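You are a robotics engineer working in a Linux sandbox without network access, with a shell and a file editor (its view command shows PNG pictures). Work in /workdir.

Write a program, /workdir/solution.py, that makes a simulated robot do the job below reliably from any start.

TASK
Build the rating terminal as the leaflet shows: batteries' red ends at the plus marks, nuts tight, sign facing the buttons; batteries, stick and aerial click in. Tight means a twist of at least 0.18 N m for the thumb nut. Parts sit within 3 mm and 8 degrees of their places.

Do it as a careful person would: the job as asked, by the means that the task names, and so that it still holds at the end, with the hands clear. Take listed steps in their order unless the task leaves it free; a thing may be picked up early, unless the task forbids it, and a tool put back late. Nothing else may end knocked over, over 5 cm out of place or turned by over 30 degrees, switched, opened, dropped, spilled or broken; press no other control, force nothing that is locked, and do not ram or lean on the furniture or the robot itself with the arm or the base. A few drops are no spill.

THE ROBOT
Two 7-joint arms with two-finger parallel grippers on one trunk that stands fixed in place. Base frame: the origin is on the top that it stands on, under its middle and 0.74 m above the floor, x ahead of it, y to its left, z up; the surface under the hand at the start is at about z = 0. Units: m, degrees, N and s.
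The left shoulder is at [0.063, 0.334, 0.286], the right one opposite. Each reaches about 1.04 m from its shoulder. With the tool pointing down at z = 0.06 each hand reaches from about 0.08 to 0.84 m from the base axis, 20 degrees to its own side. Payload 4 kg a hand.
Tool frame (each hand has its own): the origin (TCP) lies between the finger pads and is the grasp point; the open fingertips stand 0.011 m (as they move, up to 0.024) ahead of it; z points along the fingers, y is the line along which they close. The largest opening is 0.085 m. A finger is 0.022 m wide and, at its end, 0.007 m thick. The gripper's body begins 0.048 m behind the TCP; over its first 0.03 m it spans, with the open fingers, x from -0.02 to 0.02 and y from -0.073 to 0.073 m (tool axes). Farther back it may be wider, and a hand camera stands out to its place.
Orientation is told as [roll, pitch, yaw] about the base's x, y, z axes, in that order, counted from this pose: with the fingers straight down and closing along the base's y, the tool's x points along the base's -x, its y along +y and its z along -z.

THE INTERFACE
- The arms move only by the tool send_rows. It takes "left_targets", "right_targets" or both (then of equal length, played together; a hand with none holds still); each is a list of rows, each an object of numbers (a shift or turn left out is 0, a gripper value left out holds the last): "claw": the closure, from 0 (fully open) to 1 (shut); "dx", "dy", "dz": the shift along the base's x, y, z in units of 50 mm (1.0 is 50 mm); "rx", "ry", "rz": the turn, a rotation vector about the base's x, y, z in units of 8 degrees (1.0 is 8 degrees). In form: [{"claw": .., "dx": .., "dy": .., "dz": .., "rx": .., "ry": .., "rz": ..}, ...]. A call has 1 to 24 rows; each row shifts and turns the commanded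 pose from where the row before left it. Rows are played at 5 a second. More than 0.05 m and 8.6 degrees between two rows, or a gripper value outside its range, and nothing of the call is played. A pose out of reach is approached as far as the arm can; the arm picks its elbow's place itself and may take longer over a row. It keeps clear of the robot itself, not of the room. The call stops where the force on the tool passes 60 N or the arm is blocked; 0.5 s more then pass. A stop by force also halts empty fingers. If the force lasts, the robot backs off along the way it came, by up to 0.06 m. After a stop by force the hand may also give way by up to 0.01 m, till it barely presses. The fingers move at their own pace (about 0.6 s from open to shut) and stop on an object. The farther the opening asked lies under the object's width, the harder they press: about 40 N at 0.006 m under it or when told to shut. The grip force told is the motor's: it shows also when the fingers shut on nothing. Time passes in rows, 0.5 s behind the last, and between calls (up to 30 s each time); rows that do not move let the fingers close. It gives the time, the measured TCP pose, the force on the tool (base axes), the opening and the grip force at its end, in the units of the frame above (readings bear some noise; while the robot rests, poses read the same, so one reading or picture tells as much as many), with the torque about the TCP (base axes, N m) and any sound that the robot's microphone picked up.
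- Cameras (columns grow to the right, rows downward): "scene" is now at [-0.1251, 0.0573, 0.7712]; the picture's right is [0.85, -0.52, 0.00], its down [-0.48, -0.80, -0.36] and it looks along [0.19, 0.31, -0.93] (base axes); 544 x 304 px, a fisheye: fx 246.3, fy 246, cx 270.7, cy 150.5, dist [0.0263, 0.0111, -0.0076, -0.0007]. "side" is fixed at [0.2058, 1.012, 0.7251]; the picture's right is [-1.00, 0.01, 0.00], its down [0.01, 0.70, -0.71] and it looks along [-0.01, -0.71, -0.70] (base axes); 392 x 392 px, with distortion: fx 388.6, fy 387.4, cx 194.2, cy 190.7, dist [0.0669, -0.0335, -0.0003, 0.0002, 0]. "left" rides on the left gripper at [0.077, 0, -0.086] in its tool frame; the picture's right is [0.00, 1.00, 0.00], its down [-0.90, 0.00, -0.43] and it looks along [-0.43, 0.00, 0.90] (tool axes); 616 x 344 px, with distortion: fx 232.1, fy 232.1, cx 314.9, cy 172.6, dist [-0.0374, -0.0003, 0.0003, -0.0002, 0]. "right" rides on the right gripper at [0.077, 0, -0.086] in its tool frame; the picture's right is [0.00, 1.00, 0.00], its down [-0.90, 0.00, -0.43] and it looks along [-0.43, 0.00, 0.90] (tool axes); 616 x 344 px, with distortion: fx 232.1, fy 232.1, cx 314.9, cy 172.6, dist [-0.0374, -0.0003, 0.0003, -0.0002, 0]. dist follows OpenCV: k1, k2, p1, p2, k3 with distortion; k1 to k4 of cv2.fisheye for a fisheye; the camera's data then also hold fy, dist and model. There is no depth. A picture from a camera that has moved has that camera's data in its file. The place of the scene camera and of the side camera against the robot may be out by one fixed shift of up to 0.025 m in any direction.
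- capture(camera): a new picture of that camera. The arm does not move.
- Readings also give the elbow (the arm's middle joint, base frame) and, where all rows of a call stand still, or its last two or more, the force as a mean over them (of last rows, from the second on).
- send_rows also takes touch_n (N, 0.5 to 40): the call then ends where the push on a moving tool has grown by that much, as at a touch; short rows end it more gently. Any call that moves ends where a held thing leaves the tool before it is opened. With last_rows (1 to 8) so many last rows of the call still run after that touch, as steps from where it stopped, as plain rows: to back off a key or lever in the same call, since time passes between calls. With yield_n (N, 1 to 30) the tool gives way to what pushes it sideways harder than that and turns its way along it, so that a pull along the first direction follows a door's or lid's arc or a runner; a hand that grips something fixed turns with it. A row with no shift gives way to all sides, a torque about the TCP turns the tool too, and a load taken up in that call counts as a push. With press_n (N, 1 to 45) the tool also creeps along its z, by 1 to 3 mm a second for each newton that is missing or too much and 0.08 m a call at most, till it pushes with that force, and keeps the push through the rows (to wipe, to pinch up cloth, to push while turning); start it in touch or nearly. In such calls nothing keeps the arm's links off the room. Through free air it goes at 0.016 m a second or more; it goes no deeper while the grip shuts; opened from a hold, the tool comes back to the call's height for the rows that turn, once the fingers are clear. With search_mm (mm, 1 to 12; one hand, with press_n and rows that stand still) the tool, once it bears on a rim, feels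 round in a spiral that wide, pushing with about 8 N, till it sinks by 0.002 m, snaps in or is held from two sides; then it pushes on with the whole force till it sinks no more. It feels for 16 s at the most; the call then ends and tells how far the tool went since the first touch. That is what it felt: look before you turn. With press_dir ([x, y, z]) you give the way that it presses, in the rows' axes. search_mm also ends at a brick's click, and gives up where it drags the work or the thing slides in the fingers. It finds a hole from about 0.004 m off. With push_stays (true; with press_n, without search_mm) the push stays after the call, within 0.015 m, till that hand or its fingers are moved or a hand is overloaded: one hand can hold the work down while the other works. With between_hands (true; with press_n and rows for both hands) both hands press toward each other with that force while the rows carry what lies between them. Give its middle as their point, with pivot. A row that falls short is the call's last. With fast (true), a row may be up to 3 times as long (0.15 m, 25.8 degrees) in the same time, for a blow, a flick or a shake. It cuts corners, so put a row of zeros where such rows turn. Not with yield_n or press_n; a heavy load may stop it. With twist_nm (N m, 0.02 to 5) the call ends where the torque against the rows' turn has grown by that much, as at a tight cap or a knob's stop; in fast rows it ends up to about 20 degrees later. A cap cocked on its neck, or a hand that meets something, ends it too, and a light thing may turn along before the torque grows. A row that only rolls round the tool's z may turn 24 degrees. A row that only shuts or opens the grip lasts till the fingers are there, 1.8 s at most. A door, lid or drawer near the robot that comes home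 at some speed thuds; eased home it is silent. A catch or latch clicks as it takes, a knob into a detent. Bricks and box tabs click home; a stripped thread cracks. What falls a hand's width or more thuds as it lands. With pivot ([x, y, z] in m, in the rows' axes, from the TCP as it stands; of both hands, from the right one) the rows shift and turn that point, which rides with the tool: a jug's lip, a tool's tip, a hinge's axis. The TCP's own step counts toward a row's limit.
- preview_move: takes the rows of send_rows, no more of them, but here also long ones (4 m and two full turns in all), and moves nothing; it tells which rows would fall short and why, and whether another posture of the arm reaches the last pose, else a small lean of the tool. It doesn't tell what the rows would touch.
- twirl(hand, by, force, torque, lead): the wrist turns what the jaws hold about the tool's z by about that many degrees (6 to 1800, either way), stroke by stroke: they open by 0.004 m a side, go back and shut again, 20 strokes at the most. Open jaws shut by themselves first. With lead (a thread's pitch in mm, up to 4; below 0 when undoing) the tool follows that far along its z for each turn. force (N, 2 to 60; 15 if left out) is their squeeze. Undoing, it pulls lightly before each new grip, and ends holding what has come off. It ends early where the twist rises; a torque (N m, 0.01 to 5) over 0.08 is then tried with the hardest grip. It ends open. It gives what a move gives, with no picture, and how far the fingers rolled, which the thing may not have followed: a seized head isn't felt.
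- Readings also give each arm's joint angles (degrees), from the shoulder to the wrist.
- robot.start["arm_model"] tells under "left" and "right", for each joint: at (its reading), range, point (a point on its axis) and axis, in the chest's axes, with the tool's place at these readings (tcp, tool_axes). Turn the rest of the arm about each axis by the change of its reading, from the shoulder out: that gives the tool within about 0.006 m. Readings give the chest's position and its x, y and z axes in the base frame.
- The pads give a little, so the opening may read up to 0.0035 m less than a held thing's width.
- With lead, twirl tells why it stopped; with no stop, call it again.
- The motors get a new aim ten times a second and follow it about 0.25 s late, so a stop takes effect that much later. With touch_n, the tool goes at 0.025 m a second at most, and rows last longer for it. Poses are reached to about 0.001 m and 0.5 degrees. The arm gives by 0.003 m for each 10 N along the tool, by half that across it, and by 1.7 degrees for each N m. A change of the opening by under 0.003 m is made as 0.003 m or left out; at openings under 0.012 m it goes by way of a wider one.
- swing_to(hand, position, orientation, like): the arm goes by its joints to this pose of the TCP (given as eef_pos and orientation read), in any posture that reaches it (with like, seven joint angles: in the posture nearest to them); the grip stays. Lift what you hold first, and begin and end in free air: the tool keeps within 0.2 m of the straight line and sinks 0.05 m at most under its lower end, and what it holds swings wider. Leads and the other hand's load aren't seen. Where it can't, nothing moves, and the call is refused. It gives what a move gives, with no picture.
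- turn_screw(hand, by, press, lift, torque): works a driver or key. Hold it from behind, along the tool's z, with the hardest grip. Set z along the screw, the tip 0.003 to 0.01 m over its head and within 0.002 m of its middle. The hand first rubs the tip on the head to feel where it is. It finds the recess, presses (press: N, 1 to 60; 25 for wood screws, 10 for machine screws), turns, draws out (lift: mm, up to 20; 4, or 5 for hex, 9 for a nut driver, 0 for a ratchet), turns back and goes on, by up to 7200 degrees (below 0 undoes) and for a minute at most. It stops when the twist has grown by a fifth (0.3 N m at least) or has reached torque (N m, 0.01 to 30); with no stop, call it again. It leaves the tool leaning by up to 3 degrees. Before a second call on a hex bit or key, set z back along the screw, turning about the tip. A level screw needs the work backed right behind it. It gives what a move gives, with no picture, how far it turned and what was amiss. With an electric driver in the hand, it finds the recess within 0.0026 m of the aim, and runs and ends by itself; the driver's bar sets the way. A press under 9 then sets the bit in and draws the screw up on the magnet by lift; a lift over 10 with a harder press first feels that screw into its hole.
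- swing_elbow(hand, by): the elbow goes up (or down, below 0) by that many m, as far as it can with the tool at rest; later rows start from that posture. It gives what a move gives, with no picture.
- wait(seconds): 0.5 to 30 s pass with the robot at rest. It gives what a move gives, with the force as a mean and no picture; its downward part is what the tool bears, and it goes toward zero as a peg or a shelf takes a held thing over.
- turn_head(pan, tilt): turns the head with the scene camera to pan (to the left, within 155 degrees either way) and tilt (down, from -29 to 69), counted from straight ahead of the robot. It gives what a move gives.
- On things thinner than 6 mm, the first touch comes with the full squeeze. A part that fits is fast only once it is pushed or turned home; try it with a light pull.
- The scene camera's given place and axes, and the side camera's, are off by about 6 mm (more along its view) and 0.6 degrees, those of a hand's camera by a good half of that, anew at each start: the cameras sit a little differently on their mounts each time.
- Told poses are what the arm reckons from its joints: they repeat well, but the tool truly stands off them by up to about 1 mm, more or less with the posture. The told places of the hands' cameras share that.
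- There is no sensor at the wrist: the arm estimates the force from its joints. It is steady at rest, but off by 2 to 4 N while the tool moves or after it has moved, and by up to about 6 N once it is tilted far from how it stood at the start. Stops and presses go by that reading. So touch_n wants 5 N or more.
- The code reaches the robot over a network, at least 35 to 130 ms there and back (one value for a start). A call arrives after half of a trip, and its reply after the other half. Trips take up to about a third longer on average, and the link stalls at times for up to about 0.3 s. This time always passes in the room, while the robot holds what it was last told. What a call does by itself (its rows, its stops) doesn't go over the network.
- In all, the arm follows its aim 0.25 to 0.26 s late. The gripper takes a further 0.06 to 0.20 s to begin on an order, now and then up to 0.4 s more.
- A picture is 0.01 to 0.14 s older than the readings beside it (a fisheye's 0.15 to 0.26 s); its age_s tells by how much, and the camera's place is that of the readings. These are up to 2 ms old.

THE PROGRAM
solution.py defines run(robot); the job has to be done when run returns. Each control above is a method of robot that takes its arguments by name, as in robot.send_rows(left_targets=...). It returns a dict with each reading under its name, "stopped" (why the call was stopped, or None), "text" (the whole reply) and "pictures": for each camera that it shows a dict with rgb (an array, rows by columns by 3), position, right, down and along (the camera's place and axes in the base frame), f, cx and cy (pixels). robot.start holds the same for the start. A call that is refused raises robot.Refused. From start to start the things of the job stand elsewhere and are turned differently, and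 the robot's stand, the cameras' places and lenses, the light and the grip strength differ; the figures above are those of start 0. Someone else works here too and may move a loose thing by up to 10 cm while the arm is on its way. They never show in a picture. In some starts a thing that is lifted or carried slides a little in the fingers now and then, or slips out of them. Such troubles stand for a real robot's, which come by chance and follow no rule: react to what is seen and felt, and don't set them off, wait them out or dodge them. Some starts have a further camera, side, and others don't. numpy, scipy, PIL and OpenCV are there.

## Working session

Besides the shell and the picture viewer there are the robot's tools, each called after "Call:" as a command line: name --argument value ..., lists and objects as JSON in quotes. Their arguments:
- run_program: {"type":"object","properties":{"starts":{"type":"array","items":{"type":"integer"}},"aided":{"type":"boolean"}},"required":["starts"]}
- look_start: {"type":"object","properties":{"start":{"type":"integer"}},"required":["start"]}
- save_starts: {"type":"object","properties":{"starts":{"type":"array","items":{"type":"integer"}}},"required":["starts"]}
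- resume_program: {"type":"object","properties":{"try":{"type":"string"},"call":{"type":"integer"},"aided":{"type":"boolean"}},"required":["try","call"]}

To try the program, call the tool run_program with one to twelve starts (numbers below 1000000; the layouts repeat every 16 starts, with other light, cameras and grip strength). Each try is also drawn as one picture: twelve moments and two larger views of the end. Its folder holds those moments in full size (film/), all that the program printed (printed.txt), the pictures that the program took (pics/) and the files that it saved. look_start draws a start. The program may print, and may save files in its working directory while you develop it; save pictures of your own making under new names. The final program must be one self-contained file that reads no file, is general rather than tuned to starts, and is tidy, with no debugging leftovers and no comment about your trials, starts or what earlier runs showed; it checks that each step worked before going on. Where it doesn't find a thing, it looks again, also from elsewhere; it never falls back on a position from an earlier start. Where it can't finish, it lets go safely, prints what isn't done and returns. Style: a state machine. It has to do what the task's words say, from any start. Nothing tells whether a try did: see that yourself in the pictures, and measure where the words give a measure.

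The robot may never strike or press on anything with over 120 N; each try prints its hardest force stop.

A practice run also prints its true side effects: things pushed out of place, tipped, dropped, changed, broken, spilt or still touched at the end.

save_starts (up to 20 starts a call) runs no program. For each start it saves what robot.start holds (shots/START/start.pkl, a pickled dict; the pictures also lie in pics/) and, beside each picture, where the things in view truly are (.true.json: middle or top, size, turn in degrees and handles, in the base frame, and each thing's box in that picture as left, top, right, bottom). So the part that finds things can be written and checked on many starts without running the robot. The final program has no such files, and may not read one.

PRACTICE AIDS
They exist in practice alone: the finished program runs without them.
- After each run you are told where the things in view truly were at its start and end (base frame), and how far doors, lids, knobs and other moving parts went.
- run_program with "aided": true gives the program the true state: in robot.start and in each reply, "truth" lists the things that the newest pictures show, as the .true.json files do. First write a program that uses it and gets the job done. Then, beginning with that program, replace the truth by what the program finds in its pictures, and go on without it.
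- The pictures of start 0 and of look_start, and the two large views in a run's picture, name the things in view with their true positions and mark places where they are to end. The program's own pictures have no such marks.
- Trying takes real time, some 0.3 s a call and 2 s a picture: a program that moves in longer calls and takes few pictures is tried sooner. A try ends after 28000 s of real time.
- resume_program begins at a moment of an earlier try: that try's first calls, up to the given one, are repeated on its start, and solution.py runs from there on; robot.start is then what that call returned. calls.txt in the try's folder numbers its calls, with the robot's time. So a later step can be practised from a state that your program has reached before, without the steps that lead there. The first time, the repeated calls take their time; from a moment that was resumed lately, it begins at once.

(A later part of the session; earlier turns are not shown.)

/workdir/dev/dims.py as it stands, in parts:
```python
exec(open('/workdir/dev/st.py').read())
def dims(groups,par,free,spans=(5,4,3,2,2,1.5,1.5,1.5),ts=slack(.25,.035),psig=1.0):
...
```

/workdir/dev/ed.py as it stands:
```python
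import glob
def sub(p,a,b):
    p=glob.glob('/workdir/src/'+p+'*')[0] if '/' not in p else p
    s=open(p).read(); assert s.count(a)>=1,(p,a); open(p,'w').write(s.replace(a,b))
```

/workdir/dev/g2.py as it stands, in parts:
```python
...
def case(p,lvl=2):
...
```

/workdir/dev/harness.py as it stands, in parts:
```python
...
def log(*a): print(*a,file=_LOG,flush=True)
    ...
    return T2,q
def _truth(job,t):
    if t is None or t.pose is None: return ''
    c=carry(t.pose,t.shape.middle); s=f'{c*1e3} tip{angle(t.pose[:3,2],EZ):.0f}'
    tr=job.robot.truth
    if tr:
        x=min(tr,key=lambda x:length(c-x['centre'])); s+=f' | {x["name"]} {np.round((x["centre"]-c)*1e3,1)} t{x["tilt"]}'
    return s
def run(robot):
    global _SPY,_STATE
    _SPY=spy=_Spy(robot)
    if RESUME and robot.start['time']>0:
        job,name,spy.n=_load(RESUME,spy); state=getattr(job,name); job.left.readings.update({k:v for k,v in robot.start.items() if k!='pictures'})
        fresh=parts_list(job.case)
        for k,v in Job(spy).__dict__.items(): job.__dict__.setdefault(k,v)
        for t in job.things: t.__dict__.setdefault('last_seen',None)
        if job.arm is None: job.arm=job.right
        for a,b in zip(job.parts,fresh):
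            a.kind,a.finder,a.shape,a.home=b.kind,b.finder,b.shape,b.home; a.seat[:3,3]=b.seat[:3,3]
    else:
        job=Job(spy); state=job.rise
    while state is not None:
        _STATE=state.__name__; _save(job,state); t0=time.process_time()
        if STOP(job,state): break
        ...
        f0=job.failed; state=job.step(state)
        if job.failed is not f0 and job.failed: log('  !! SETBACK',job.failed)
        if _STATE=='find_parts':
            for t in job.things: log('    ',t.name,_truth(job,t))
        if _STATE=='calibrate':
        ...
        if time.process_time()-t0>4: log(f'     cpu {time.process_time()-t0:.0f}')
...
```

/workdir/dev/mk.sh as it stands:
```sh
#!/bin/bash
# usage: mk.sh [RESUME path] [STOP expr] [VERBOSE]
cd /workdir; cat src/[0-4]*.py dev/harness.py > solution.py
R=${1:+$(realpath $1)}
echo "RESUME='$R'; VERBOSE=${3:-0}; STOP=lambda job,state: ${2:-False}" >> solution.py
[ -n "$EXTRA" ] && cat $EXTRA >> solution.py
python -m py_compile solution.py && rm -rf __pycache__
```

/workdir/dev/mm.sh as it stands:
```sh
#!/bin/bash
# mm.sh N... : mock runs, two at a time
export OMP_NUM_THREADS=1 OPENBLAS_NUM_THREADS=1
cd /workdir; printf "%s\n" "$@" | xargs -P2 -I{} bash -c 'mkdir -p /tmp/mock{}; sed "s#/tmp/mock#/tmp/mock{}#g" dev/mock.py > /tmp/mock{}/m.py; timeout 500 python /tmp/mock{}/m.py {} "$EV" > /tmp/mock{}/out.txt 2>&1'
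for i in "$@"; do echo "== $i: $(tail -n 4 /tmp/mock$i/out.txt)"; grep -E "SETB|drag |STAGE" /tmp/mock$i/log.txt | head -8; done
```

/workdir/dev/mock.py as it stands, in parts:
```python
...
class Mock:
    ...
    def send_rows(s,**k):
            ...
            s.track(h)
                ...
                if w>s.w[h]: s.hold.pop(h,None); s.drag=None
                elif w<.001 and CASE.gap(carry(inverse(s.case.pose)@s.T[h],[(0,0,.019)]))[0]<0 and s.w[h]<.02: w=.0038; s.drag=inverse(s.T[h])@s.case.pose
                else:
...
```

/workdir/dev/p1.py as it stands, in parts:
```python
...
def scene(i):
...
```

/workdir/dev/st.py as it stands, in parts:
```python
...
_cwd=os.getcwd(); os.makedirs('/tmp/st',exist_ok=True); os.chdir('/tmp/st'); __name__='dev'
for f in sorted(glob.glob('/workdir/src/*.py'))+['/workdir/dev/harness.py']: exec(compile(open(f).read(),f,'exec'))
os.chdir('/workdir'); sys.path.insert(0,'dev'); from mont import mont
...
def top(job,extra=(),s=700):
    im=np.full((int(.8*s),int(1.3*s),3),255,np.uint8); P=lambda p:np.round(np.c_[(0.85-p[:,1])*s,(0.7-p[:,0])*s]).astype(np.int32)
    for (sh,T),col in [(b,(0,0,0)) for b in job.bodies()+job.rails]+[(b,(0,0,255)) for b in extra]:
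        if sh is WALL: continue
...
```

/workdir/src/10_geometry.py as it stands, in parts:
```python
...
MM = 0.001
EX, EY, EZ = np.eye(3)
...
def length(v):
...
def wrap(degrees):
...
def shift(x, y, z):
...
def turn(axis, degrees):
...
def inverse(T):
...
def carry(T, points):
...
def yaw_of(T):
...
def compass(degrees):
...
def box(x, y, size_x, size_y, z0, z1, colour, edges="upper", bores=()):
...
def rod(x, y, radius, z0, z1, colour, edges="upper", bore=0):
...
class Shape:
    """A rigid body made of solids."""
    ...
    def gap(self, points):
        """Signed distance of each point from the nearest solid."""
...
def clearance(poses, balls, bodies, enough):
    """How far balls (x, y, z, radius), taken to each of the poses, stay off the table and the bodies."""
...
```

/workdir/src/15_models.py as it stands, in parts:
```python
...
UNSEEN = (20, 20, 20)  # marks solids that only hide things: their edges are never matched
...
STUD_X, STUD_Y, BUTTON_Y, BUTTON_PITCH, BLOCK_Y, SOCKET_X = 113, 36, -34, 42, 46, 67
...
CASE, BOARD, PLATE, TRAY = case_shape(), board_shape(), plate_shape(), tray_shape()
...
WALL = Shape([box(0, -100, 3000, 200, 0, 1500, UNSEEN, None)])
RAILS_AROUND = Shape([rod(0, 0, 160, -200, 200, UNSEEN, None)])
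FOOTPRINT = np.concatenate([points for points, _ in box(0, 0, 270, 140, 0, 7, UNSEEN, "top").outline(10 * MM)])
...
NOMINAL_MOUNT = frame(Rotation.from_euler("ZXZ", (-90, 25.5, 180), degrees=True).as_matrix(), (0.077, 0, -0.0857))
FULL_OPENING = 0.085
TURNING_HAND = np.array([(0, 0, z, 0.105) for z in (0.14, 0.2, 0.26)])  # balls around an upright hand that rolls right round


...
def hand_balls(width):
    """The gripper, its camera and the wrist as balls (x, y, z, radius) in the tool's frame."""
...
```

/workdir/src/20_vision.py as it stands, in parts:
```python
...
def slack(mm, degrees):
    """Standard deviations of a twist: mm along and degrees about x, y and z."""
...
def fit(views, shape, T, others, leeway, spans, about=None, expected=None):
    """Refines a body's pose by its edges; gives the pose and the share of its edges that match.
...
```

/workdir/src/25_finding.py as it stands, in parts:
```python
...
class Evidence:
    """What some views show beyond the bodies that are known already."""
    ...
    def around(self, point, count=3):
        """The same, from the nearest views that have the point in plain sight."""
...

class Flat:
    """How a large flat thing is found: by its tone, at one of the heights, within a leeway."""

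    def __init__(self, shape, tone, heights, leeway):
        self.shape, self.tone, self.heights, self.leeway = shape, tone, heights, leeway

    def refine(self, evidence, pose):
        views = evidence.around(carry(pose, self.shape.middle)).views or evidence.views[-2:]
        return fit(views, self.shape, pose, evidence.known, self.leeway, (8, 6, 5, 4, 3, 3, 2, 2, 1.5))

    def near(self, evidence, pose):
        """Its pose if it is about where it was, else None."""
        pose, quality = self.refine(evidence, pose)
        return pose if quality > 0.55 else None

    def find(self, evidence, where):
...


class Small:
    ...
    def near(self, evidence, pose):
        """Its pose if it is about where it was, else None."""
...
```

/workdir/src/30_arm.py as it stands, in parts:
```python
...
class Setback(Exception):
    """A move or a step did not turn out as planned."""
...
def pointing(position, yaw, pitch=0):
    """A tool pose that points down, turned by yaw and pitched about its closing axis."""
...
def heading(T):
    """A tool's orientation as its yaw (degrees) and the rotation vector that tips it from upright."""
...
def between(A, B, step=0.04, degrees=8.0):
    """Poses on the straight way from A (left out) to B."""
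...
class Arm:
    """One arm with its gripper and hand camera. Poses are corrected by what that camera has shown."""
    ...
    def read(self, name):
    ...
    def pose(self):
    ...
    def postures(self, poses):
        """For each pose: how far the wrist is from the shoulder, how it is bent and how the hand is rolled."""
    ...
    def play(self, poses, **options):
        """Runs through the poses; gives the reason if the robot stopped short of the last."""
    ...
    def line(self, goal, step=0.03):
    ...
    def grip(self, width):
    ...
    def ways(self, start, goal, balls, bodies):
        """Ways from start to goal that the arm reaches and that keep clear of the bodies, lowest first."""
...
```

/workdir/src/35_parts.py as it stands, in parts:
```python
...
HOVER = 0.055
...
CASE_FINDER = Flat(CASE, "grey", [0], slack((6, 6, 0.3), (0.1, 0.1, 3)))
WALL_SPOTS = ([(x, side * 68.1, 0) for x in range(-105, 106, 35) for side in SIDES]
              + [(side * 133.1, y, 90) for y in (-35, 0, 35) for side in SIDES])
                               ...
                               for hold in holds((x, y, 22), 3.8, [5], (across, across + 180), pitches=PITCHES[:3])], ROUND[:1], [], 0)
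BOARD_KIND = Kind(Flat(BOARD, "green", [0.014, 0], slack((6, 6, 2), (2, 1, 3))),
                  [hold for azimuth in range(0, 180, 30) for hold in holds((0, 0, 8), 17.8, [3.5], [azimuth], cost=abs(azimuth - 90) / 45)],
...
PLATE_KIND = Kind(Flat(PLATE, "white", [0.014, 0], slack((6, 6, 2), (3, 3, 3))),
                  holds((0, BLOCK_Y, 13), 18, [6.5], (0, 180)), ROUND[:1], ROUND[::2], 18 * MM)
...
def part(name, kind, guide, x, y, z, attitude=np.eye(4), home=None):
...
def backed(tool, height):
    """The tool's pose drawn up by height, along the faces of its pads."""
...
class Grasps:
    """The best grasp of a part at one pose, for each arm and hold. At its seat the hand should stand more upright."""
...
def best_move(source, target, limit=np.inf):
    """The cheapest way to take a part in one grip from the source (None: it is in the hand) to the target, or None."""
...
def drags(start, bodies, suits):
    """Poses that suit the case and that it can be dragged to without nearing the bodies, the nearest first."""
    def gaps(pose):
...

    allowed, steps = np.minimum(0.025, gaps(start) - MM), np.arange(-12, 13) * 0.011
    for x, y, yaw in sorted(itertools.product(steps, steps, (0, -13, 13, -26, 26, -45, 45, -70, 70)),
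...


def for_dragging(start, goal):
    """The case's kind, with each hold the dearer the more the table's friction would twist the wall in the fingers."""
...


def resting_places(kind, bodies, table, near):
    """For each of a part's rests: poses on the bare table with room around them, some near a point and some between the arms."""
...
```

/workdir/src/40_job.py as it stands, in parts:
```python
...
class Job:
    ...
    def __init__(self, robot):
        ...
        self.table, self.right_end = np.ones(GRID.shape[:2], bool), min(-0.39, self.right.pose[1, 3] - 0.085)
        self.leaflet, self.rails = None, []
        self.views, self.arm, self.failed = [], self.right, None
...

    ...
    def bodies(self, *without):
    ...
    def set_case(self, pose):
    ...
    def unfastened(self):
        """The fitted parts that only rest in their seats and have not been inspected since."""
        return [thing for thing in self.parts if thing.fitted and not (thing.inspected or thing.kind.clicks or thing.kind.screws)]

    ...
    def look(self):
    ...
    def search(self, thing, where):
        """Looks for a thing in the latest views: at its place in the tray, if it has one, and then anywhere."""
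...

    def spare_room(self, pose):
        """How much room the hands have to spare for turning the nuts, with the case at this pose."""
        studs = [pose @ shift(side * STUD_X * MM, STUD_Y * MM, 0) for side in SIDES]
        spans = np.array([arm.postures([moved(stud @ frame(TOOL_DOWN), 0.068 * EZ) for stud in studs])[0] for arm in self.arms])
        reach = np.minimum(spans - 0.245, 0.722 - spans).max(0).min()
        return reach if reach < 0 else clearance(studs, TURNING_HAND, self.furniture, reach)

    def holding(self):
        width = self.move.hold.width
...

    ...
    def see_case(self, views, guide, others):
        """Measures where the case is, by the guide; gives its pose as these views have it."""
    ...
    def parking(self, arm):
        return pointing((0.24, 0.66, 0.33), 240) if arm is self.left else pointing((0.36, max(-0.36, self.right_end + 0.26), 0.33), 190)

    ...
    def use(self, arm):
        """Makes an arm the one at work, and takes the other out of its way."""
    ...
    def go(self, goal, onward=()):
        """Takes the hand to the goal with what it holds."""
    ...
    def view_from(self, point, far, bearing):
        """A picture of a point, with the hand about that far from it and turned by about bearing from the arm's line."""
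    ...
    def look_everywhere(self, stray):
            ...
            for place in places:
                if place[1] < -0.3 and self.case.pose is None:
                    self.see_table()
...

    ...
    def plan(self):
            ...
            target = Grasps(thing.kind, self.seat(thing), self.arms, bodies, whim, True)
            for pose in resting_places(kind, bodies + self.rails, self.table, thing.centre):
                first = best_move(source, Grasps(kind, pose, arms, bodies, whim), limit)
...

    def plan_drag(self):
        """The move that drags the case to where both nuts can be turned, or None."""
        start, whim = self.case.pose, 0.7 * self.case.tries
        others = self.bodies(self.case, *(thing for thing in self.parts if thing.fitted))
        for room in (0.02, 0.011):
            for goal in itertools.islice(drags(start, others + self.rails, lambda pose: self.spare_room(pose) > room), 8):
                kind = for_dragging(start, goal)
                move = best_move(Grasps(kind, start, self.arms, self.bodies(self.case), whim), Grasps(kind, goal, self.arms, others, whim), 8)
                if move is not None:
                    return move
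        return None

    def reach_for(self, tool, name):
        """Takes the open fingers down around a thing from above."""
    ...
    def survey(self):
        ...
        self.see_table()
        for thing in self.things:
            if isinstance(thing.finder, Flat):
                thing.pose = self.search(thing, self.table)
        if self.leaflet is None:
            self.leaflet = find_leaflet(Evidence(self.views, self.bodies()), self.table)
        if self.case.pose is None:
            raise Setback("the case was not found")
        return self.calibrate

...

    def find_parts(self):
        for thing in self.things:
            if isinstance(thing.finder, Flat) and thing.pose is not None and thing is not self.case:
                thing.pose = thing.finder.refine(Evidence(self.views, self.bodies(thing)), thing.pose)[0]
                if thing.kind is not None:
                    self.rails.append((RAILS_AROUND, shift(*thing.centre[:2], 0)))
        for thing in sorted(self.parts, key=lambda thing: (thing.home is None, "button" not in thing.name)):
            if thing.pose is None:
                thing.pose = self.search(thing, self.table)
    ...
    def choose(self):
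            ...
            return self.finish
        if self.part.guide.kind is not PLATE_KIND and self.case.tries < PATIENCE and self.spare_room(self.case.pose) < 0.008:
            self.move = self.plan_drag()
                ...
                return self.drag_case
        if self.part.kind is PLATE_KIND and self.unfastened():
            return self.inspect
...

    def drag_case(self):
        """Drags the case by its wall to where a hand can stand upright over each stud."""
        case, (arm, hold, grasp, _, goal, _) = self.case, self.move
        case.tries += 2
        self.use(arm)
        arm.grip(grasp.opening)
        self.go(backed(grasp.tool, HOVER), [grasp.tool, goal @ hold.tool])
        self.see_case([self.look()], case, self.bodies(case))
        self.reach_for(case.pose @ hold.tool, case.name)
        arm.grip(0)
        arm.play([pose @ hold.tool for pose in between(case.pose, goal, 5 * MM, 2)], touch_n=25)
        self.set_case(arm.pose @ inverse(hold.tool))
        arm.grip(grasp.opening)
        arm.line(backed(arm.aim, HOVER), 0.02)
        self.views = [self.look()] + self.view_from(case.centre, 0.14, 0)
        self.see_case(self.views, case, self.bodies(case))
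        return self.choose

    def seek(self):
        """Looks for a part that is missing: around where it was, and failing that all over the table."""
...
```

View /tmp/a.png

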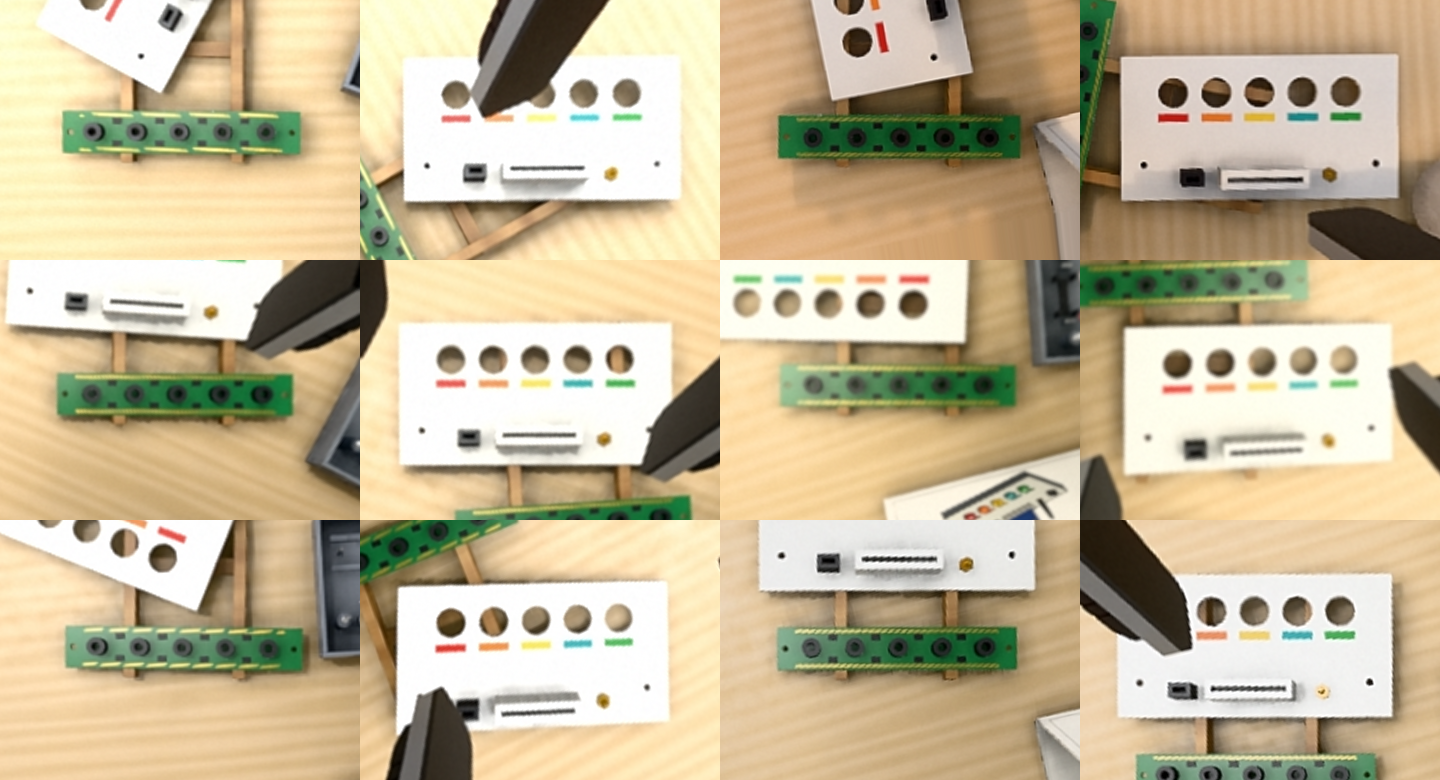

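```bash
cd /workdir; python - <<'E'
exec(open('dev/ed.py').read())
import re
def cut(p,a,b,new=''):
    f=glob.glob('/workdir/src/'+p+'*')[0]; s=open(f).read(); i=s.index(a); j=s.index(b,i); open(f,'w').write(s[:i]+new+s[j:])
open('dev/ed.py','a').write('''def cut(p,a,b,new=''):
    f=glob.glob('/workdir/src/'+p+'*')[0]; s=open(f).read(); i=s.index(a); j=s.index(b,i); open(f,'w').write(s[:i]+new+s[j:])
''')
sub('15',"RAILS_AROUND = Shape([rod(0, 0, 160, -200, 200, UNSEEN, None)])","PLATE_REST = Shape([box(0, 100, 136, 276, -100, 100, UNSEEN, None)])  # in the frame of the board that lies on it")
cut('15',"TURNING_HAND =","\n","")
sub('15',"FULL_OPENING = 0.085\n","""FULL_OPENING = 0.085
TURNING_HAND = np.array([(*(out * compass(degrees) + z * EZ), 0.023) for out, z in ((0.08, 0.165), (0.068, 0.228))
                         for degrees in range(0, 360, 15)])  # the balls that the camera sweeps through above a nut""")
cut('35',"WALL_SPOTS =","BOARD_KIND")
cut('35',"def for_dragging","def resting_places")
sub('35',"allowed, steps = np.minimum(0.025, gaps(start) - MM), np.arange(-12, 13) * 0.011","allowed, steps = np.minimum(0.015, gaps(start) - MM), np.arange(-12, 13) * 0.011")
cut('40',"    def spare_room","    def holding",'''    def spare_room(self, pose):
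        """How much room a hand has to spare for turning the present nut, with the case at this pose."""
        stud = shift(*(pose @ self.part.seat)[:2, 3], 0)
        spans = np.array([arm.postures([pointing(stud[:3, 3] + 0.068 * EZ, 0)])[0] for arm in self.arms])
        reach = np.minimum(spans - 0.245, 0.722 - spans).max()
        return reach if reach < 0 else clearance([stud], TURNING_HAND, self.furniture, reach)

''')
cut('40',"    def plan_drag","    def reach_for",'''    def plan_drag(self):
        """The move of the face plate that takes the case to where the present nut can be turned."""
        plate, whim = self.part.guide, 0.7 * self.part.tries
        others = self.bodies(self.case, *(thing for thing in self.parts if thing.fitted))
        source = Grasps(PLATE_KIND, plate.pose, self.arms, others, whim)
        for room in (0.02, 0.01):
            for goal in itertools.islice(drags(self.case.pose, others + self.rest, lambda pose: self.spare_room(pose) > room), 20):
                move = best_move(source, Grasps(PLATE_KIND, goal @ plate.seat, self.arms, others, whim), 8)
                if move is not None:
                    return move
        raise Setback("there is no room to turn the thumb nut")

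''')
cut('40',"        if self.part.guide.kind is not PLATE_KIND","        if self.part.kind is PLATE_KIND",'''        if self.part.kind.screws and self.spare_room(self.case.pose) < 0.006:
            return self.drag_case
''')
cut('40',"    def drag_case","    def seek",'''    def drag_case(self):
        """Drags the case by the block on its face plate to where a hand can stand upright over the next stud."""
        plate, (arm, hold, grasp, _, goal, _) = self.part.guide, self.plan_drag()
        self.part.tries += 1
        self.use(arm)
        arm.grip(grasp.opening)
        self.go(backed(grasp.tool, HOVER), [grasp.tool, goal @ hold.tool])
        self.see_case([self.look()], plate, self.bodies(plate))
        self.reach_for(plate.pose @ hold.tool, plate.name)
        arm.grip(0)
        arm.play([pose @ hold.tool for pose in between(plate.pose, goal, 5 * MM, 2)], touch_n=25)
        self.set_case(arm.pose @ inverse(plate.seat @ hold.tool))
        arm.grip(grasp.opening)
        arm.line(backed(arm.aim, HOVER), 0.02)
        self.see_case([self.look()] + self.view_from(plate.centre, 0.14, 0), plate, self.bodies(plate))
        return self.choose

''')
sub('40',"self.leaflet, self.rails = None, []","self.leaflet, self.rest = None, []")
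sub('40',"bodies + self.rails","bodies + self.rest")
cut('40',"    def find_parts","        for thing in sorted",'''    def find_parts(self):
        for thing in self.things:
            if isinstance(thing.finder, Flat) and thing.pose is not None and thing is not self.case:
                thing.pose = thing.finder.refine(Evidence(self.views, self.bodies(thing)), thing.pose)[0]
        board, plate = (thing.pose for thing in self.parts if isinstance(thing.finder, Flat))
        if board is not None and plate is not None:
            self.rest = [(PLATE_REST, board @ turn(EZ, 180 * ((inverse(board) @ plate)[1, 3] < 0)))]
''')
sub('40','''        for thing in self.things:
            if isinstance(thing.finder, Flat):
                thing.pose = self.search(thing, self.table)
''','''        large = [thing for thing in self.things if isinstance(thing.finder, Flat)]
        for thing in large:
            thing.pose = self.search(thing, self.table)
''')
sub('40','''        if self.case.pose is None:
            raise Setback("the case was not found")
        return self.calibrate''','''        for thing in large:
            if thing.pose is None and (thing is self.case or not self.case.tries):
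                raise Setback(f"the {thing.name} was not found")
        return self.calibrate''')
sub('40',"if place[1] < -0.3 and self.case.pose is None:","if place[1] < -0.3 and self.part is None:")
cut('dev/../../dev/harness.py' if 0 else '40','zzzz','zzzz') if 0 else None
s=open('dev/harness.py').read()
s=re.sub(r"        if _STATE=='drag_case'.*\n","        c0=job.case.pose\n",s)
s=s.replace("        if _STATE=='find_parts':","        if _STATE=='drag_case': log('     drag',job.arm.side,(job.case.pose-c0)[:2,3]*1e3,round(wrap(yaw_of(job.case.pose)-yaw_of(c0)),1),'room',round(job.spare_room(c0),3),round(job.spare_room(job.case.pose),3))\n        if _STATE=='find_parts':")
open('dev/harness.py','w').write(s)
sub('dev/st.py','job.rails','job.rest')
sub('dev/mock.py',"elif w<.001 and CASE.gap(carry(inverse(s.case.pose)@s.T[h],[(0,0,.019)]))[0]<0 and s.w[h]<.02: w=.0038;","elif w<.001 and length(carry(inverse(s.case.pose)@s.T[h],(0,0,.018))-(0,.046,.042))<.012 and s.w[h]>.025 and length(s.parts[9].pose[:2,3]-s.case.pose[:2,3])<.005: w=.018;")
E
grep -n "rails\|RAILS_A" src/*.py; dev/mk.sh; dev/mm.sh 10 12 1 7
```

```text
== 10: The terminal is built.
fitted 15 time 372.399999999988
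  !! SETBACK the right arm has no way there
  !! SETBACK the left arm has no way there
     drag right [65.99 10.98] -26.0 room -0.018 0.024
== 12: The terminal is built.
fitted 15 time 369.99999999998875
     move right STAGE [456. 100.   7.] cost 4.0 tilt 0,0 open 61,61 [ 0.59 50.65 42.64]
  !! SETBACK the right arm has no way there
     drag right [54.99 -0.02] 26.0 room -0.064 0.029
== 1: The terminal is built.
fitted 15 time 296.39999999999185
     drag right [11.01 -0.06] -13.0 room -0.004 0.027
== 7:   File "/workdir/solution.py", line 76, in carry
    return np.asarray(points, float) @ T[:3, :3].T + T[:3, 3]
                                       ~^^^^^^^^
TypeError: 'NoneType' object is not subscriptable
  !! SETBACK the switch board is not in its place
     move right STAGE [274.97 254.99  11.6 ] cost 0.6 tilt 0,0 open 30,30 [ 0.63 58.82 20.16]
  !! SETBACK the switch board is not in its place
     move right STAGE [275.06 255.02  11.6 ] cost 1.9 tilt 0,0 open 30,30 [ 0.63 58.83 20.21]
  !! SETBACK the switch board is not in its place
     move right STAGE [275.06 255.02  11.6 ] cost 2.5 tilt 0,0 open 30,30 [ 0.63 58.83 20.2 ]
  !! SETBACK the switch board is not in its place
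     move right STAGE [275.05 255.03  11.6 ] cost 4.2 tilt 15,15 open 30,30 [ 0.55 32.82 31.6 ]
```

```bash
cd /workdir; tail -n 14 /tmp/mock7/out.txt | cut -c1-150; grep -n -m1 -B22 -A8 SETB /tmp/mock7/log.txt | cut -c1-170; for i in 10 12; do grep -B4 SETB /tmp/mock$i/log.txt | cut -c1-150; done
```

```text
           ~~~~~~~~~~~~~^^^^^^^^^^^^^^^^^^^^^^^^^^^^^^^^^^^^^^^^^^^^^^^^^^^
  File "/workdir/solution.py", line 1640, in see_case
    pose, quality = refit(views, guide.shape, guide.pose, others, slack((3, 3, 0.5), (0.2, 0.2, 1.5)))
                    ~~~~~^^^^^^^^^^^^^^^^^^^^^^^^^^^^^^^^^^^^^^^^^^^^^^^^^^^^^^^^^^^^^^^^^^^^^^^^^^^^^
  File "/workdir/solution.py", line 2164, in refit
    T2,q=_refit(views,shape,T,others,leeway,about)
         ~~~~~~^^^^^^^^^^^^^^^^^^^^^^^^^^^^^^^^^^^
  File "/workdir/solution.py", line 691, in refit
    about = frame(None, carry(T, shape.middle)) if about is None else about
                        ~~~~~^^^^^^^^^^^^^^^^^
  File "/workdir/solution.py", line 76, in carry
    return np.asarray(points, float) @ T[:3, :3].T + T[:3, 3]
                                       ~^^^^^^^^
TypeError: 'NoneType' object is not subscriptable
82-     fit#165 held q=0.94 d [-0.   0.   0.1] [-0.   0.3 -0. ]
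83-     fit#165 guide q=0.99 d [ 0.1 -0.  -0. ] [ 0. -0. -0.]
84-[166 t=110.00000000000091] insert   short 10.0
85-   #167 111.60000000000093 l 10 {'touch_n': 6} z 38.0 F [0, 0, 0] w 0.013876700289168466 0 heard: snap changed by as much as was asked
86-[167 t=111.60000000000093] release   short -0.3
87-[169 t=112.40000000000094] approach switch board  
88-[176 t=114.80000000000098] pick  [309.26 507.07  19.95] tip0 
89-     move left seat cost 1.0 tilt 15,15 open 30,30 [  0.27  22.72 -22.18]
90-   #182 117.00000000000101 l 1 {} z 44.9 F [0, 0, 0] w 0.01781381629071284 0
91-     fit#183 held q=0.72 d [ 0.  0. -0.] [0.2 0.3 0. ]
92-     fit#186 held q=0.72 d [-0.  0.  0.] [ 0.1 -0.1  0. ]
93-     fit#189 held q=0.75 d [-0. -0. -0.] [-0.  0. -0.]
94-     fit#189 guide q=0.99 d [-0.1  0.   0. ] [-0.  0. -0.]
95-     fit#191 held q=0.75 d [ 0. -0. -0.] [-0.1 -0.  -0. ]
96-     fit#191 guide q=0.95 d [ 0. -0.  0.] [0. 0. 0.]
97-[192 t=120.60000000000106] insert   short 12.6
98-   #193 123.0000000000011 l 12 {'touch_n': 6} z 38.5 F [0, 0, 0] w 0.01781381629071284 0
99-[193 t=123.0000000000011] release   short -4.0
100-     fit#196 guide q=0.97 d [-0.  0.  0.] [-0.  0. -0.]
101-     fit#196 seat q=0.68 d [ 0.  -0.9 -2.8] [-0.3  0.3  0.1]
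102-     fit#202 guide q=0.97 d [-0. -0. -0.] [-0. -0. -0.]
103-     fit#202 seat q=0.80 d [ 0.2 -0.  -3.6] [-0.2  0.1  0. ]
104:  !! SETBACK the switch board is not in its place
105-[202 t=126.80000000000115] recover   
106-[203 t=127.60000000000116] approach switch board  
107-     fit#212 guide q=0.97 d [ 0.  0. -0.] [ 0. -0.  0.]
108-     fit#212 seat q=0.79 d [-0.   0.3 -3.3] [ 0.  -0.1 -0. ]
109-[212 t=134.4000000000008] pick  [275.08 255.08  13.58] tip0 
110-     move right STAGE [274.97 254.99  11.6 ] cost 0.6 tilt 0,0 open 30,30 [ 0.63 58.82 20.16]
111-   #218 136.60000000000068 r 1 {} z 36.6 F [0, 0, 0] w 0.01783375546988309 0
112-     fit#219 held q=0.76 d [-0.1 -0.   0. ] [ 0.2  0.  -0. ]
     aerial [ 317.85 -116.87   51.49] tip0
     sign [322.96 -26.    49.64] tip0
     cpu 15
[98 t=77.60000000000035] approach battery  
  !! SETBACK the right arm has no way there
--
     move left seat cost 8.3 tilt 30,33 open 26,26 [  0.27  33.46 -28.39]
   #176 127.00000000000095 l 1 {} z 28.2 F [0, 0, 0] w 0.01385918506559427 0
     fit#177 held q=0.96 d [-0. -0.  0.] [-0.   0.2 -0.1]
     fit#180 held q=0.96 d [-0. -0.  0.] [0.  0.1 0. ]
  !! SETBACK the left arm has no way there
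[203 t=130.8000000000008] insert   short 10.0
   #204 132.40000000000072 r 10 {'touch_n': 6} z 40.1 F [0, 0, 0] w 0.013873522854839785 0 heard: snap changed by as much as was asked
[204 t=132.40000000000072] release   short -0.1
[206 t=133.20000000000067] approach switch board  
  !! SETBACK the right arm has no way there
```

```bash
cd /workdir; python - <<'E'
exec(open('dev/ed.py').read())
sub('40','''        """The fitted parts that only rest in their seats and have not been inspected since."""
        return [thing for thing in self.parts if thing.fitted and not (thing.inspected or thing.kind.clicks or thing.kind.screws)]''','''        """The small parts that only rest in their seats and have not been inspected since they were fitted."""
        return [thing for thing in self.parts if thing.fitted and isinstance(thing.finder, Small)
                and not (thing.inspected or thing.kind.clicks or thing.kind.screws)]''')
s=open('dev/harness.py').read()
s=s.replace("def _truth(job,t):","""_travel=Arm.travel
def _tr(s,goal,bodies,load=np.zeros((0,4)),onward=()):
    try: _travel(s,goal,bodies,load,onward)
    except NoWay as e:
        if _SPY and 'no way' in str(e):
            ws=list(itertools.islice(s.ways(s.aim,goal,np.concatenate([hand_balls(round(s.width,3)),load]),bodies),13))
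            log('     noway',s.side,len(ws),'ways',s.aim[:3,3],round(heading(s.aim)[0]),'->',goal[:3,3],round(heading(goal)[0]),np.array(s.postures([s.aim,goal])).T.ravel(),s.read('joint angles'))
            os.makedirs('states',exist_ok=True); pickle.dump((s.side,s.aim,goal,[T for _,T in bodies],load,list(onward),dict(s.readings,pictures=0)),open(f'states/{_SPY.n:04d}_noway.pk','wb'))
        raise
Arm.travel=_tr
def _truth(job,t):""")
open('dev/harness.py','w').write(s)
E
dev/mk.sh "" "job.part is job.parts[5]"; dev/mm.sh 10 12 >/dev/null; for i in 10 12; do grep -A1 noway /tmp/mock$i/log.txt | cut -c1-250; done; cat > /tmp/t.py <<'E'
exec(open('/workdir/dev/p1.py').read().split("class R")[0])
c,p,t=scene(7); print(c.pose[:3,3],yaw_of(c.pose),[q.pose[:3,3] for q in (p[3],p[9])])
E
python /tmp/t.py
```

```text
     noway right 13 ways [0.21 0.25 0.14] 14 -> [ 0.36 -0.29  0.33] 190 [  0.62  67.45 118.35   0.47  77.68   2.78] [np.float64(-126.8), np.float64(-54.6), np.float64(133.3), np.float64(66.2), np.float64(38.2), np.float64(73.8), np.float64(96.9)]
  !! SETBACK the right arm has no way there
--
     noway left 0 ways [ 0.07 -0.05  0.08] 81 -> [0.19 0.32 0.07] 88 [  0.54  74.83  -5.4    0.27  40.49 -33.09] [np.float64(80.1), np.float64(49.9), np.float64(-19.7), np.float64(86.7), np.float64(16.3), np.float64(76.8), np.float64(-6.4)]
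  !! SETBACK the left arm has no way there
     noway right 13 ways [ 0.36 -0.29  0.33] 190 -> [0.25 0.28 0.14] 134 [   0.47   77.68    2.78    0.66   73.74 -118.45] [np.float64(138.5), np.float64(2.7), np.float64(137.6), np.float64(104.2), np.float64(-1.9), np.float64(77.8), np.float64(9.5)]
   #70 swing r [121.   5. 122. 104.  -4.  78.  12.] [ 0.  0.  0.  0. -0. -0. -0.] [0. 0. 0.]
--
     noway right 13 ways [0.19 0.3  0.1 ] 0 -> [ 0.36 -0.29  0.33] 190 [  0.68  77.98 112.44   0.47  77.68   2.78] [np.float64(-128.3), np.float64(-72.4), np.float64(115.3), np.float64(47.5), np.float64(44.6), np.float64(83.7), np.float64(88.0)]
  !! SETBACK the right arm has no way there
[0.275 0.289 0.   ] 0.0 [array([0.325, 0.546, 0.014]), array([0.208, 0.594, 0.014])]
```

```bash
cd /workdir; python - <<'E'
exec(open('dev/ed.py').read())
cut('25',"class Flat:","    def near(self",'''class Flat:
    """How a large flat thing is found: by its tone, at one of the heights, within a leeway.

    A thing whose pattern repeats along its length with some pitch is also tried one step to either side.
    """

    def __init__(self, shape, tone, heights, leeway, pitch=0):
        self.shape, self.tone, self.heights, self.leeway, self.steps = shape, tone, heights, leeway, sorted({-pitch, 0, pitch})

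    def refine(self, evidence, pose):
        views = evidence.around(carry(pose, self.shape.middle)).views or evidence.views[-2:]
        return max((fit(views, self.shape, pose @ shift(step, 0, 0), evidence.known, self.leeway, (8, 6, 5, 4, 3, 3, 2, 2, 1.5))
                    for step in self.steps), key=lambda found: found[1])

''')
sub('35','''slack((6, 6, 2), (2, 1, 3))),''','''slack((6, 6, 2), (2, 1, 3)), BUTTON_PITCH * MM),''')
sub('40',"pointing((0.36, max(-0.36, self.right_end + 0.26), 0.33), 190)","pointing((0.46, max(-0.36, self.right_end + 0.26), 0.33), 190)")
sub('dev/harness.py',".T.ravel(),s.read('joint angles'))",".T.ravel(),np.round(s.read('joint angles')))")
sub('dev/mm.sh','"SETB|drag |STAGE"','"SETB|drag |STAGE|noway"')
E
dev/mk.sh; (dev/mm.sh 0 1 2 3 4 5 6 7 8 9 10 11 12 13 14 15 > /tmp/mm.txt 2>&1 &) ; sleep 5; echo started
```

```text
started
```

Call:
run_program --starts '[1,3,12,15]' --aided true

```text
start 1: the program ran to its end; ended at 333 s after 245 calls; force stops 0; side effects: none; picture: runs/029_start1/film.png
truly, at the start (base frame, m): terminal case middle [0.245, 0.266, 0.022], turned -88.0 degrees; switch board middle [0.308, 0.558, 0.02], turned -116.0 degrees; face plate middle [0.203, 0.642, 0.024], turned -112.0 degrees; one-star button middle [0.083, -0.002, 0.015], turned 107.0 degrees; two-star button middle [0.226, 0.083, 0.02], turned -93.0 degrees; three-star button middle [0.101, -0.161, 0.015], turned -85.0 degrees; four-star button middle [0.224, 0.033, 0.02], turned -93.0 degrees; five-star button middle [0.222, -0.017, 0.02], turned -93.0 degrees; counter sign middle [0.386, -0.024, 0.05], turned -93.0 degrees; battery middle [0.122, 0.116, 0.007], turned -52.0 degrees; battery middle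 [0.455, -0.046, 0.007], turned 30.0 degrees; battery middle [0.345, 0.069, 0.019], turned -97.0 degrees; thumb nut middle [0.296, 0.056, 0.019], turned -142.0 degrees; thumb nut middle [0.232, -0.11, 0.019], turned -101.0 degrees; memory stick middle [0.381, 0.066, 0.025], turned -93.0 degrees; aerial middle [0.372, -0.114, 0.052], turned -93.0 degrees
truly, at the end (base frame, m): terminal case middle [0.245, 0.266, 0.022], turned -88.0 degrees; switch board middle [0.308, 0.558, 0.02], turned -116.0 degrees; face plate middle [0.203, 0.642, 0.024], turned -112.0 degrees; one-star button middle [0.083, -0.002, 0.015], turned 107.0 degrees; two-star button middle [0.226, 0.083, 0.02], turned -93.0 degrees; three-star button middle [0.101, -0.161, 0.015], turned -85.0 degrees; four-star button middle [0.224, 0.033, 0.02], turned -93.0 degrees; five-star button middle [0.222, -0.017, 0.02], turned -93.0 degrees; counter sign middle [0.386, -0.024, 0.05], turned -93.0 degrees; battery middle [0.122, 0.116, 0.007], turned -52.0 degrees; battery middle [0.455, -0.046, 0.007], turned 30.0 degrees; battery middle [0.289, 0.246, 0.026], turned -45.0 degrees; thumb nut middle [0.296, 0.056, 0.019], turned -142.0 degrees; thumb nut middle [0.232, -0.11, 0.019], turned -101.0 degrees; memory stick middle [0.381, 0.066, 0.025], turned -93.0 degrees; aerial middle [0.372, -0.114, 0.052], turned -93.0 degrees
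Not done: battery, battery, battery, switch board, red button, orange button, yellow button, teal button, green button, face plate, thumb nut, thumb nut, memory stick, aerial, sign (no grasp takes the battery further).
fitted 0 time 333.3

start 3: the program ran to its end; ended at 460 s after 358 calls; force stops 1, the hardest at 60 N; side effects: none; picture: runs/029_start3/film.png
truly, at the start (base frame, m): terminal case middle [0.242, 0.405, 0.022], turned -100.0 degrees; switch board middle [0.396, 0.703, 0.02], turned -89.0 degrees; face plate middle [0.209, 0.75, 0.025], turned -172.0 degrees; one-star button middle [0.215, 0.025, 0.02], turned -90.0 degrees; two-star button middle [0.107, 0.253, 0.015], turned 16.0 degrees; three-star button middle [0.088, -0.053, 0.015], turned -139.0 degrees; four-star button middle [0.215, 0.125, 0.02], turned -90.0 degrees; five-star button middle [0.025, 0.151, 0.015], turned 33.0 degrees; counter sign middle [0.38, 0.075, 0.05], turned -90.0 degrees; battery middle [0.412, 0.267, 0.007], turned -107.0 degrees; battery middle [0.368, 0.337, 0.007], turned -83.0 degrees; battery middle [0.452, 0.032, 0.007], turned -25.0 degrees; thumb nut middle [0.323, 0.12, 0.019], turned -90.0 degrees; thumb nut middle [0.326, -0.021, 0.019], turned -106.0 degrees; memory stick middle [0.37, 0.165, 0.025], turned -90.0 degrees; aerial middle [0.37, -0.015, 0.052], turned -90.0 degrees
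truly, at the end (base frame, m): terminal case middle [0.239, 0.405, 0.022], turned -99.0 degrees; switch board middle [0.396, 0.703, 0.02], turned -89.0 degrees; face plate middle [0.209, 0.75, 0.025], turned -172.0 degrees; one-star button middle [0.215, 0.025, 0.02], turned -90.0 degrees; two-star button middle [0.107, 0.253, 0.015], turned 16.0 degrees; three-star button middle [0.088, -0.053, 0.015], turned -139.0 degrees; four-star button middle [0.215, 0.125, 0.02], turned -90.0 degrees; five-star button middle [0.025, 0.151, 0.015], turned 33.0 degrees; counter sign middle [0.38, 0.075, 0.05], turned -90.0 degrees; battery middle [0.24, 0.468, 0.015], turned -99.0 degrees; battery middle [0.296, 0.46, 0.018], turned -66.0 degrees; battery middle [0.452, 0.032, 0.007], turned -25.0 degrees; thumb nut middle [0.323, 0.12, 0.019], turned -90.0 degrees; thumb nut middle [0.326, -0.021, 0.019], turned -106.0 degrees; memory stick middle [0.37, 0.165, 0.025], turned -90.0 degrees; aerial middle [0.37, -0.015, 0.052], turned -90.0 degrees
Not done: battery, battery, battery, switch board, red button, orange button, yellow button, teal button, green button, face plate, thumb nut, thumb nut, memory stick, aerial, sign (the left arm fell short).
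fitted 0 time 460.2

start 12: the program ran to its end; ended at 1357 s after 800 calls; force stops 0; side effects: none; picture: runs/029_start12/film.png
truly, at the start (base frame, m): terminal case middle [0.255, 0.341, 0.022], turned 180.0 degrees; switch board middle [0.265, 0.623, 0.02], turned -91.0 degrees; face plate middle [0.097, 0.599, 0.024], turned -75.0 degrees; one-star button middle [0.215, 0.025, 0.02], turned -90.0 degrees; two-star button middle [0.205, 0.217, 0.015], turned -27.0 degrees; three-star button middle [0.121, -0.041, 0.015], turned 144.0 degrees; four-star button middle [0.135, 0.187, 0.015], turned -16.0 degrees; five-star button middle [0.035, 0.079, 0.015], turned -98.0 degrees; counter sign middle [0.38, 0.075, 0.05], turned -90.0 degrees; battery middle [0.253, -0.09, 0.007], turned 42.0 degrees; battery middle [0.425, 0.103, 0.007], turned 106.0 degrees; battery middle [0.441, -0.023, 0.007], turned 30.0 degrees; thumb nut middle [0.323, 0.095, 0.019], turned 21.0 degrees; thumb nut middle [0.306, -0.022, 0.019], turned 116.0 degrees; memory stick middle [0.37, 0.165, 0.025], turned -90.0 degrees; aerial middle [0.37, -0.015, 0.052], turned -90.0 degrees
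truly, at the end (base frame, m): terminal case middle [0.306, 0.337, 0.022], turned -154.0 degrees; switch board middle [0.291, 0.368, 0.018], turned -154.0 degrees; face plate middle [0.306, 0.338, 0.04], turned -154.0 degrees; one-star button middle [0.366, 0.404, 0.032], turned 11.0 degrees; two-star button middle [0.329, 0.386, 0.032], turned -69.0 degrees; three-star button middle [0.291, 0.368, 0.032], turned -101.0 degrees; four-star button middle [0.253, 0.35, 0.032], turned 85.0 degrees; five-star button middle [0.215, 0.331, 0.032], turned -79.0 degrees; counter sign middle [0.326, 0.298, 0.073], turned -154.0 degrees; battery middle [0.382, 0.334, 0.019], turned -153.0 degrees; battery middle [0.261, 0.275, 0.02], turned -155.0 degrees; battery middle [0.322, 0.305, 0.02], turned -153.0 degrees; thumb nut middle [0.22, 0.255, 0.041], turned 21.0 degrees; thumb nut middle [0.423, 0.354, 0.041], turned 155.0 degrees; memory stick middle [0.387, 0.326, 0.06], turned 27.0 degrees; aerial middle [0.266, 0.267, 0.078], turned -65.0 degrees
The terminal is built.
fitted 15 time 1356.6

start 15: the program ran to its end; ended at 1510 s after 933 calls; force stops 1, the hardest at 60 N; side effects: none; picture: runs/029_start15/film.png
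truly, at the start (base frame, m): terminal case middle [0.273, 0.259, 0.022], turned -86.0 degrees; switch board middle [0.383, 0.571, 0.02], turned -95.0 degrees; face plate middle [0.23, 0.583, 0.024], turned 85.0 degrees; one-star button middle [0.094, -0.006, 0.015], turned -46.0 degrees; two-star button middle [0.232, 0.062, 0.02], turned -91.0 degrees; three-star button middle [0.113, -0.105, 0.015], turned -22.0 degrees; four-star button middle [0.053, 0.117, 0.015], turned -28.0 degrees; five-star button middle [0.231, -0.038, 0.02], turned -91.0 degrees; counter sign middle [0.396, -0.039, 0.05], turned -91.0 degrees; battery middle [0.147, 0.14, 0.007], turned -147.0 degrees; battery middle [0.393, 0.233, 0.007], turned -17.0 degrees; battery middle [0.39, 0.175, 0.007], turned -48.0 degrees; thumb nut middle [0.34, 0.006, 0.019], turned -91.0 degrees; thumb nut middle [0.339, -0.084, 0.019], turned -91.0 degrees; memory stick middle [0.387, 0.051, 0.025], turned -91.0 degrees; aerial middle [0.386, -0.129, 0.052], turned -91.0 degrees
truly, at the end (base frame, m): terminal case middle [0.272, 0.255, 0.022], turned -85.0 degrees; switch board middle [0.238, 0.252, 0.018], turned -85.0 degrees; face plate middle [0.272, 0.255, 0.04], turned -85.0 degrees; one-star button middle [0.23, 0.336, 0.032], turned -25.0 degrees; two-star button middle [0.234, 0.294, 0.032], turned -65.0 degrees; three-star button middle [0.238, 0.252, 0.032], turned -141.0 degrees; four-star button middle [0.242, 0.21, 0.032], turned -53.0 degrees; five-star button middle [0.245, 0.168, 0.032], turned -85.0 degrees; counter sign middle [0.316, 0.259, 0.074], turned -85.0 degrees; battery middle [0.314, 0.192, 0.019], turned -85.0 degrees; battery middle [0.302, 0.325, 0.02], turned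 -83.0 degrees; battery middle [0.308, 0.259, 0.02], turned -86.0 degrees; thumb nut middle [0.318, 0.146, 0.041], turned -124.0 degrees; thumb nut middle [0.298, 0.371, 0.041], turned 142.0 degrees; memory stick middle [0.312, 0.325, 0.06], turned -83.0 degrees; aerial middle [0.324, 0.192, 0.078], turned -56.0 degrees
The terminal is built.
fitted 15 time 1510.4
```

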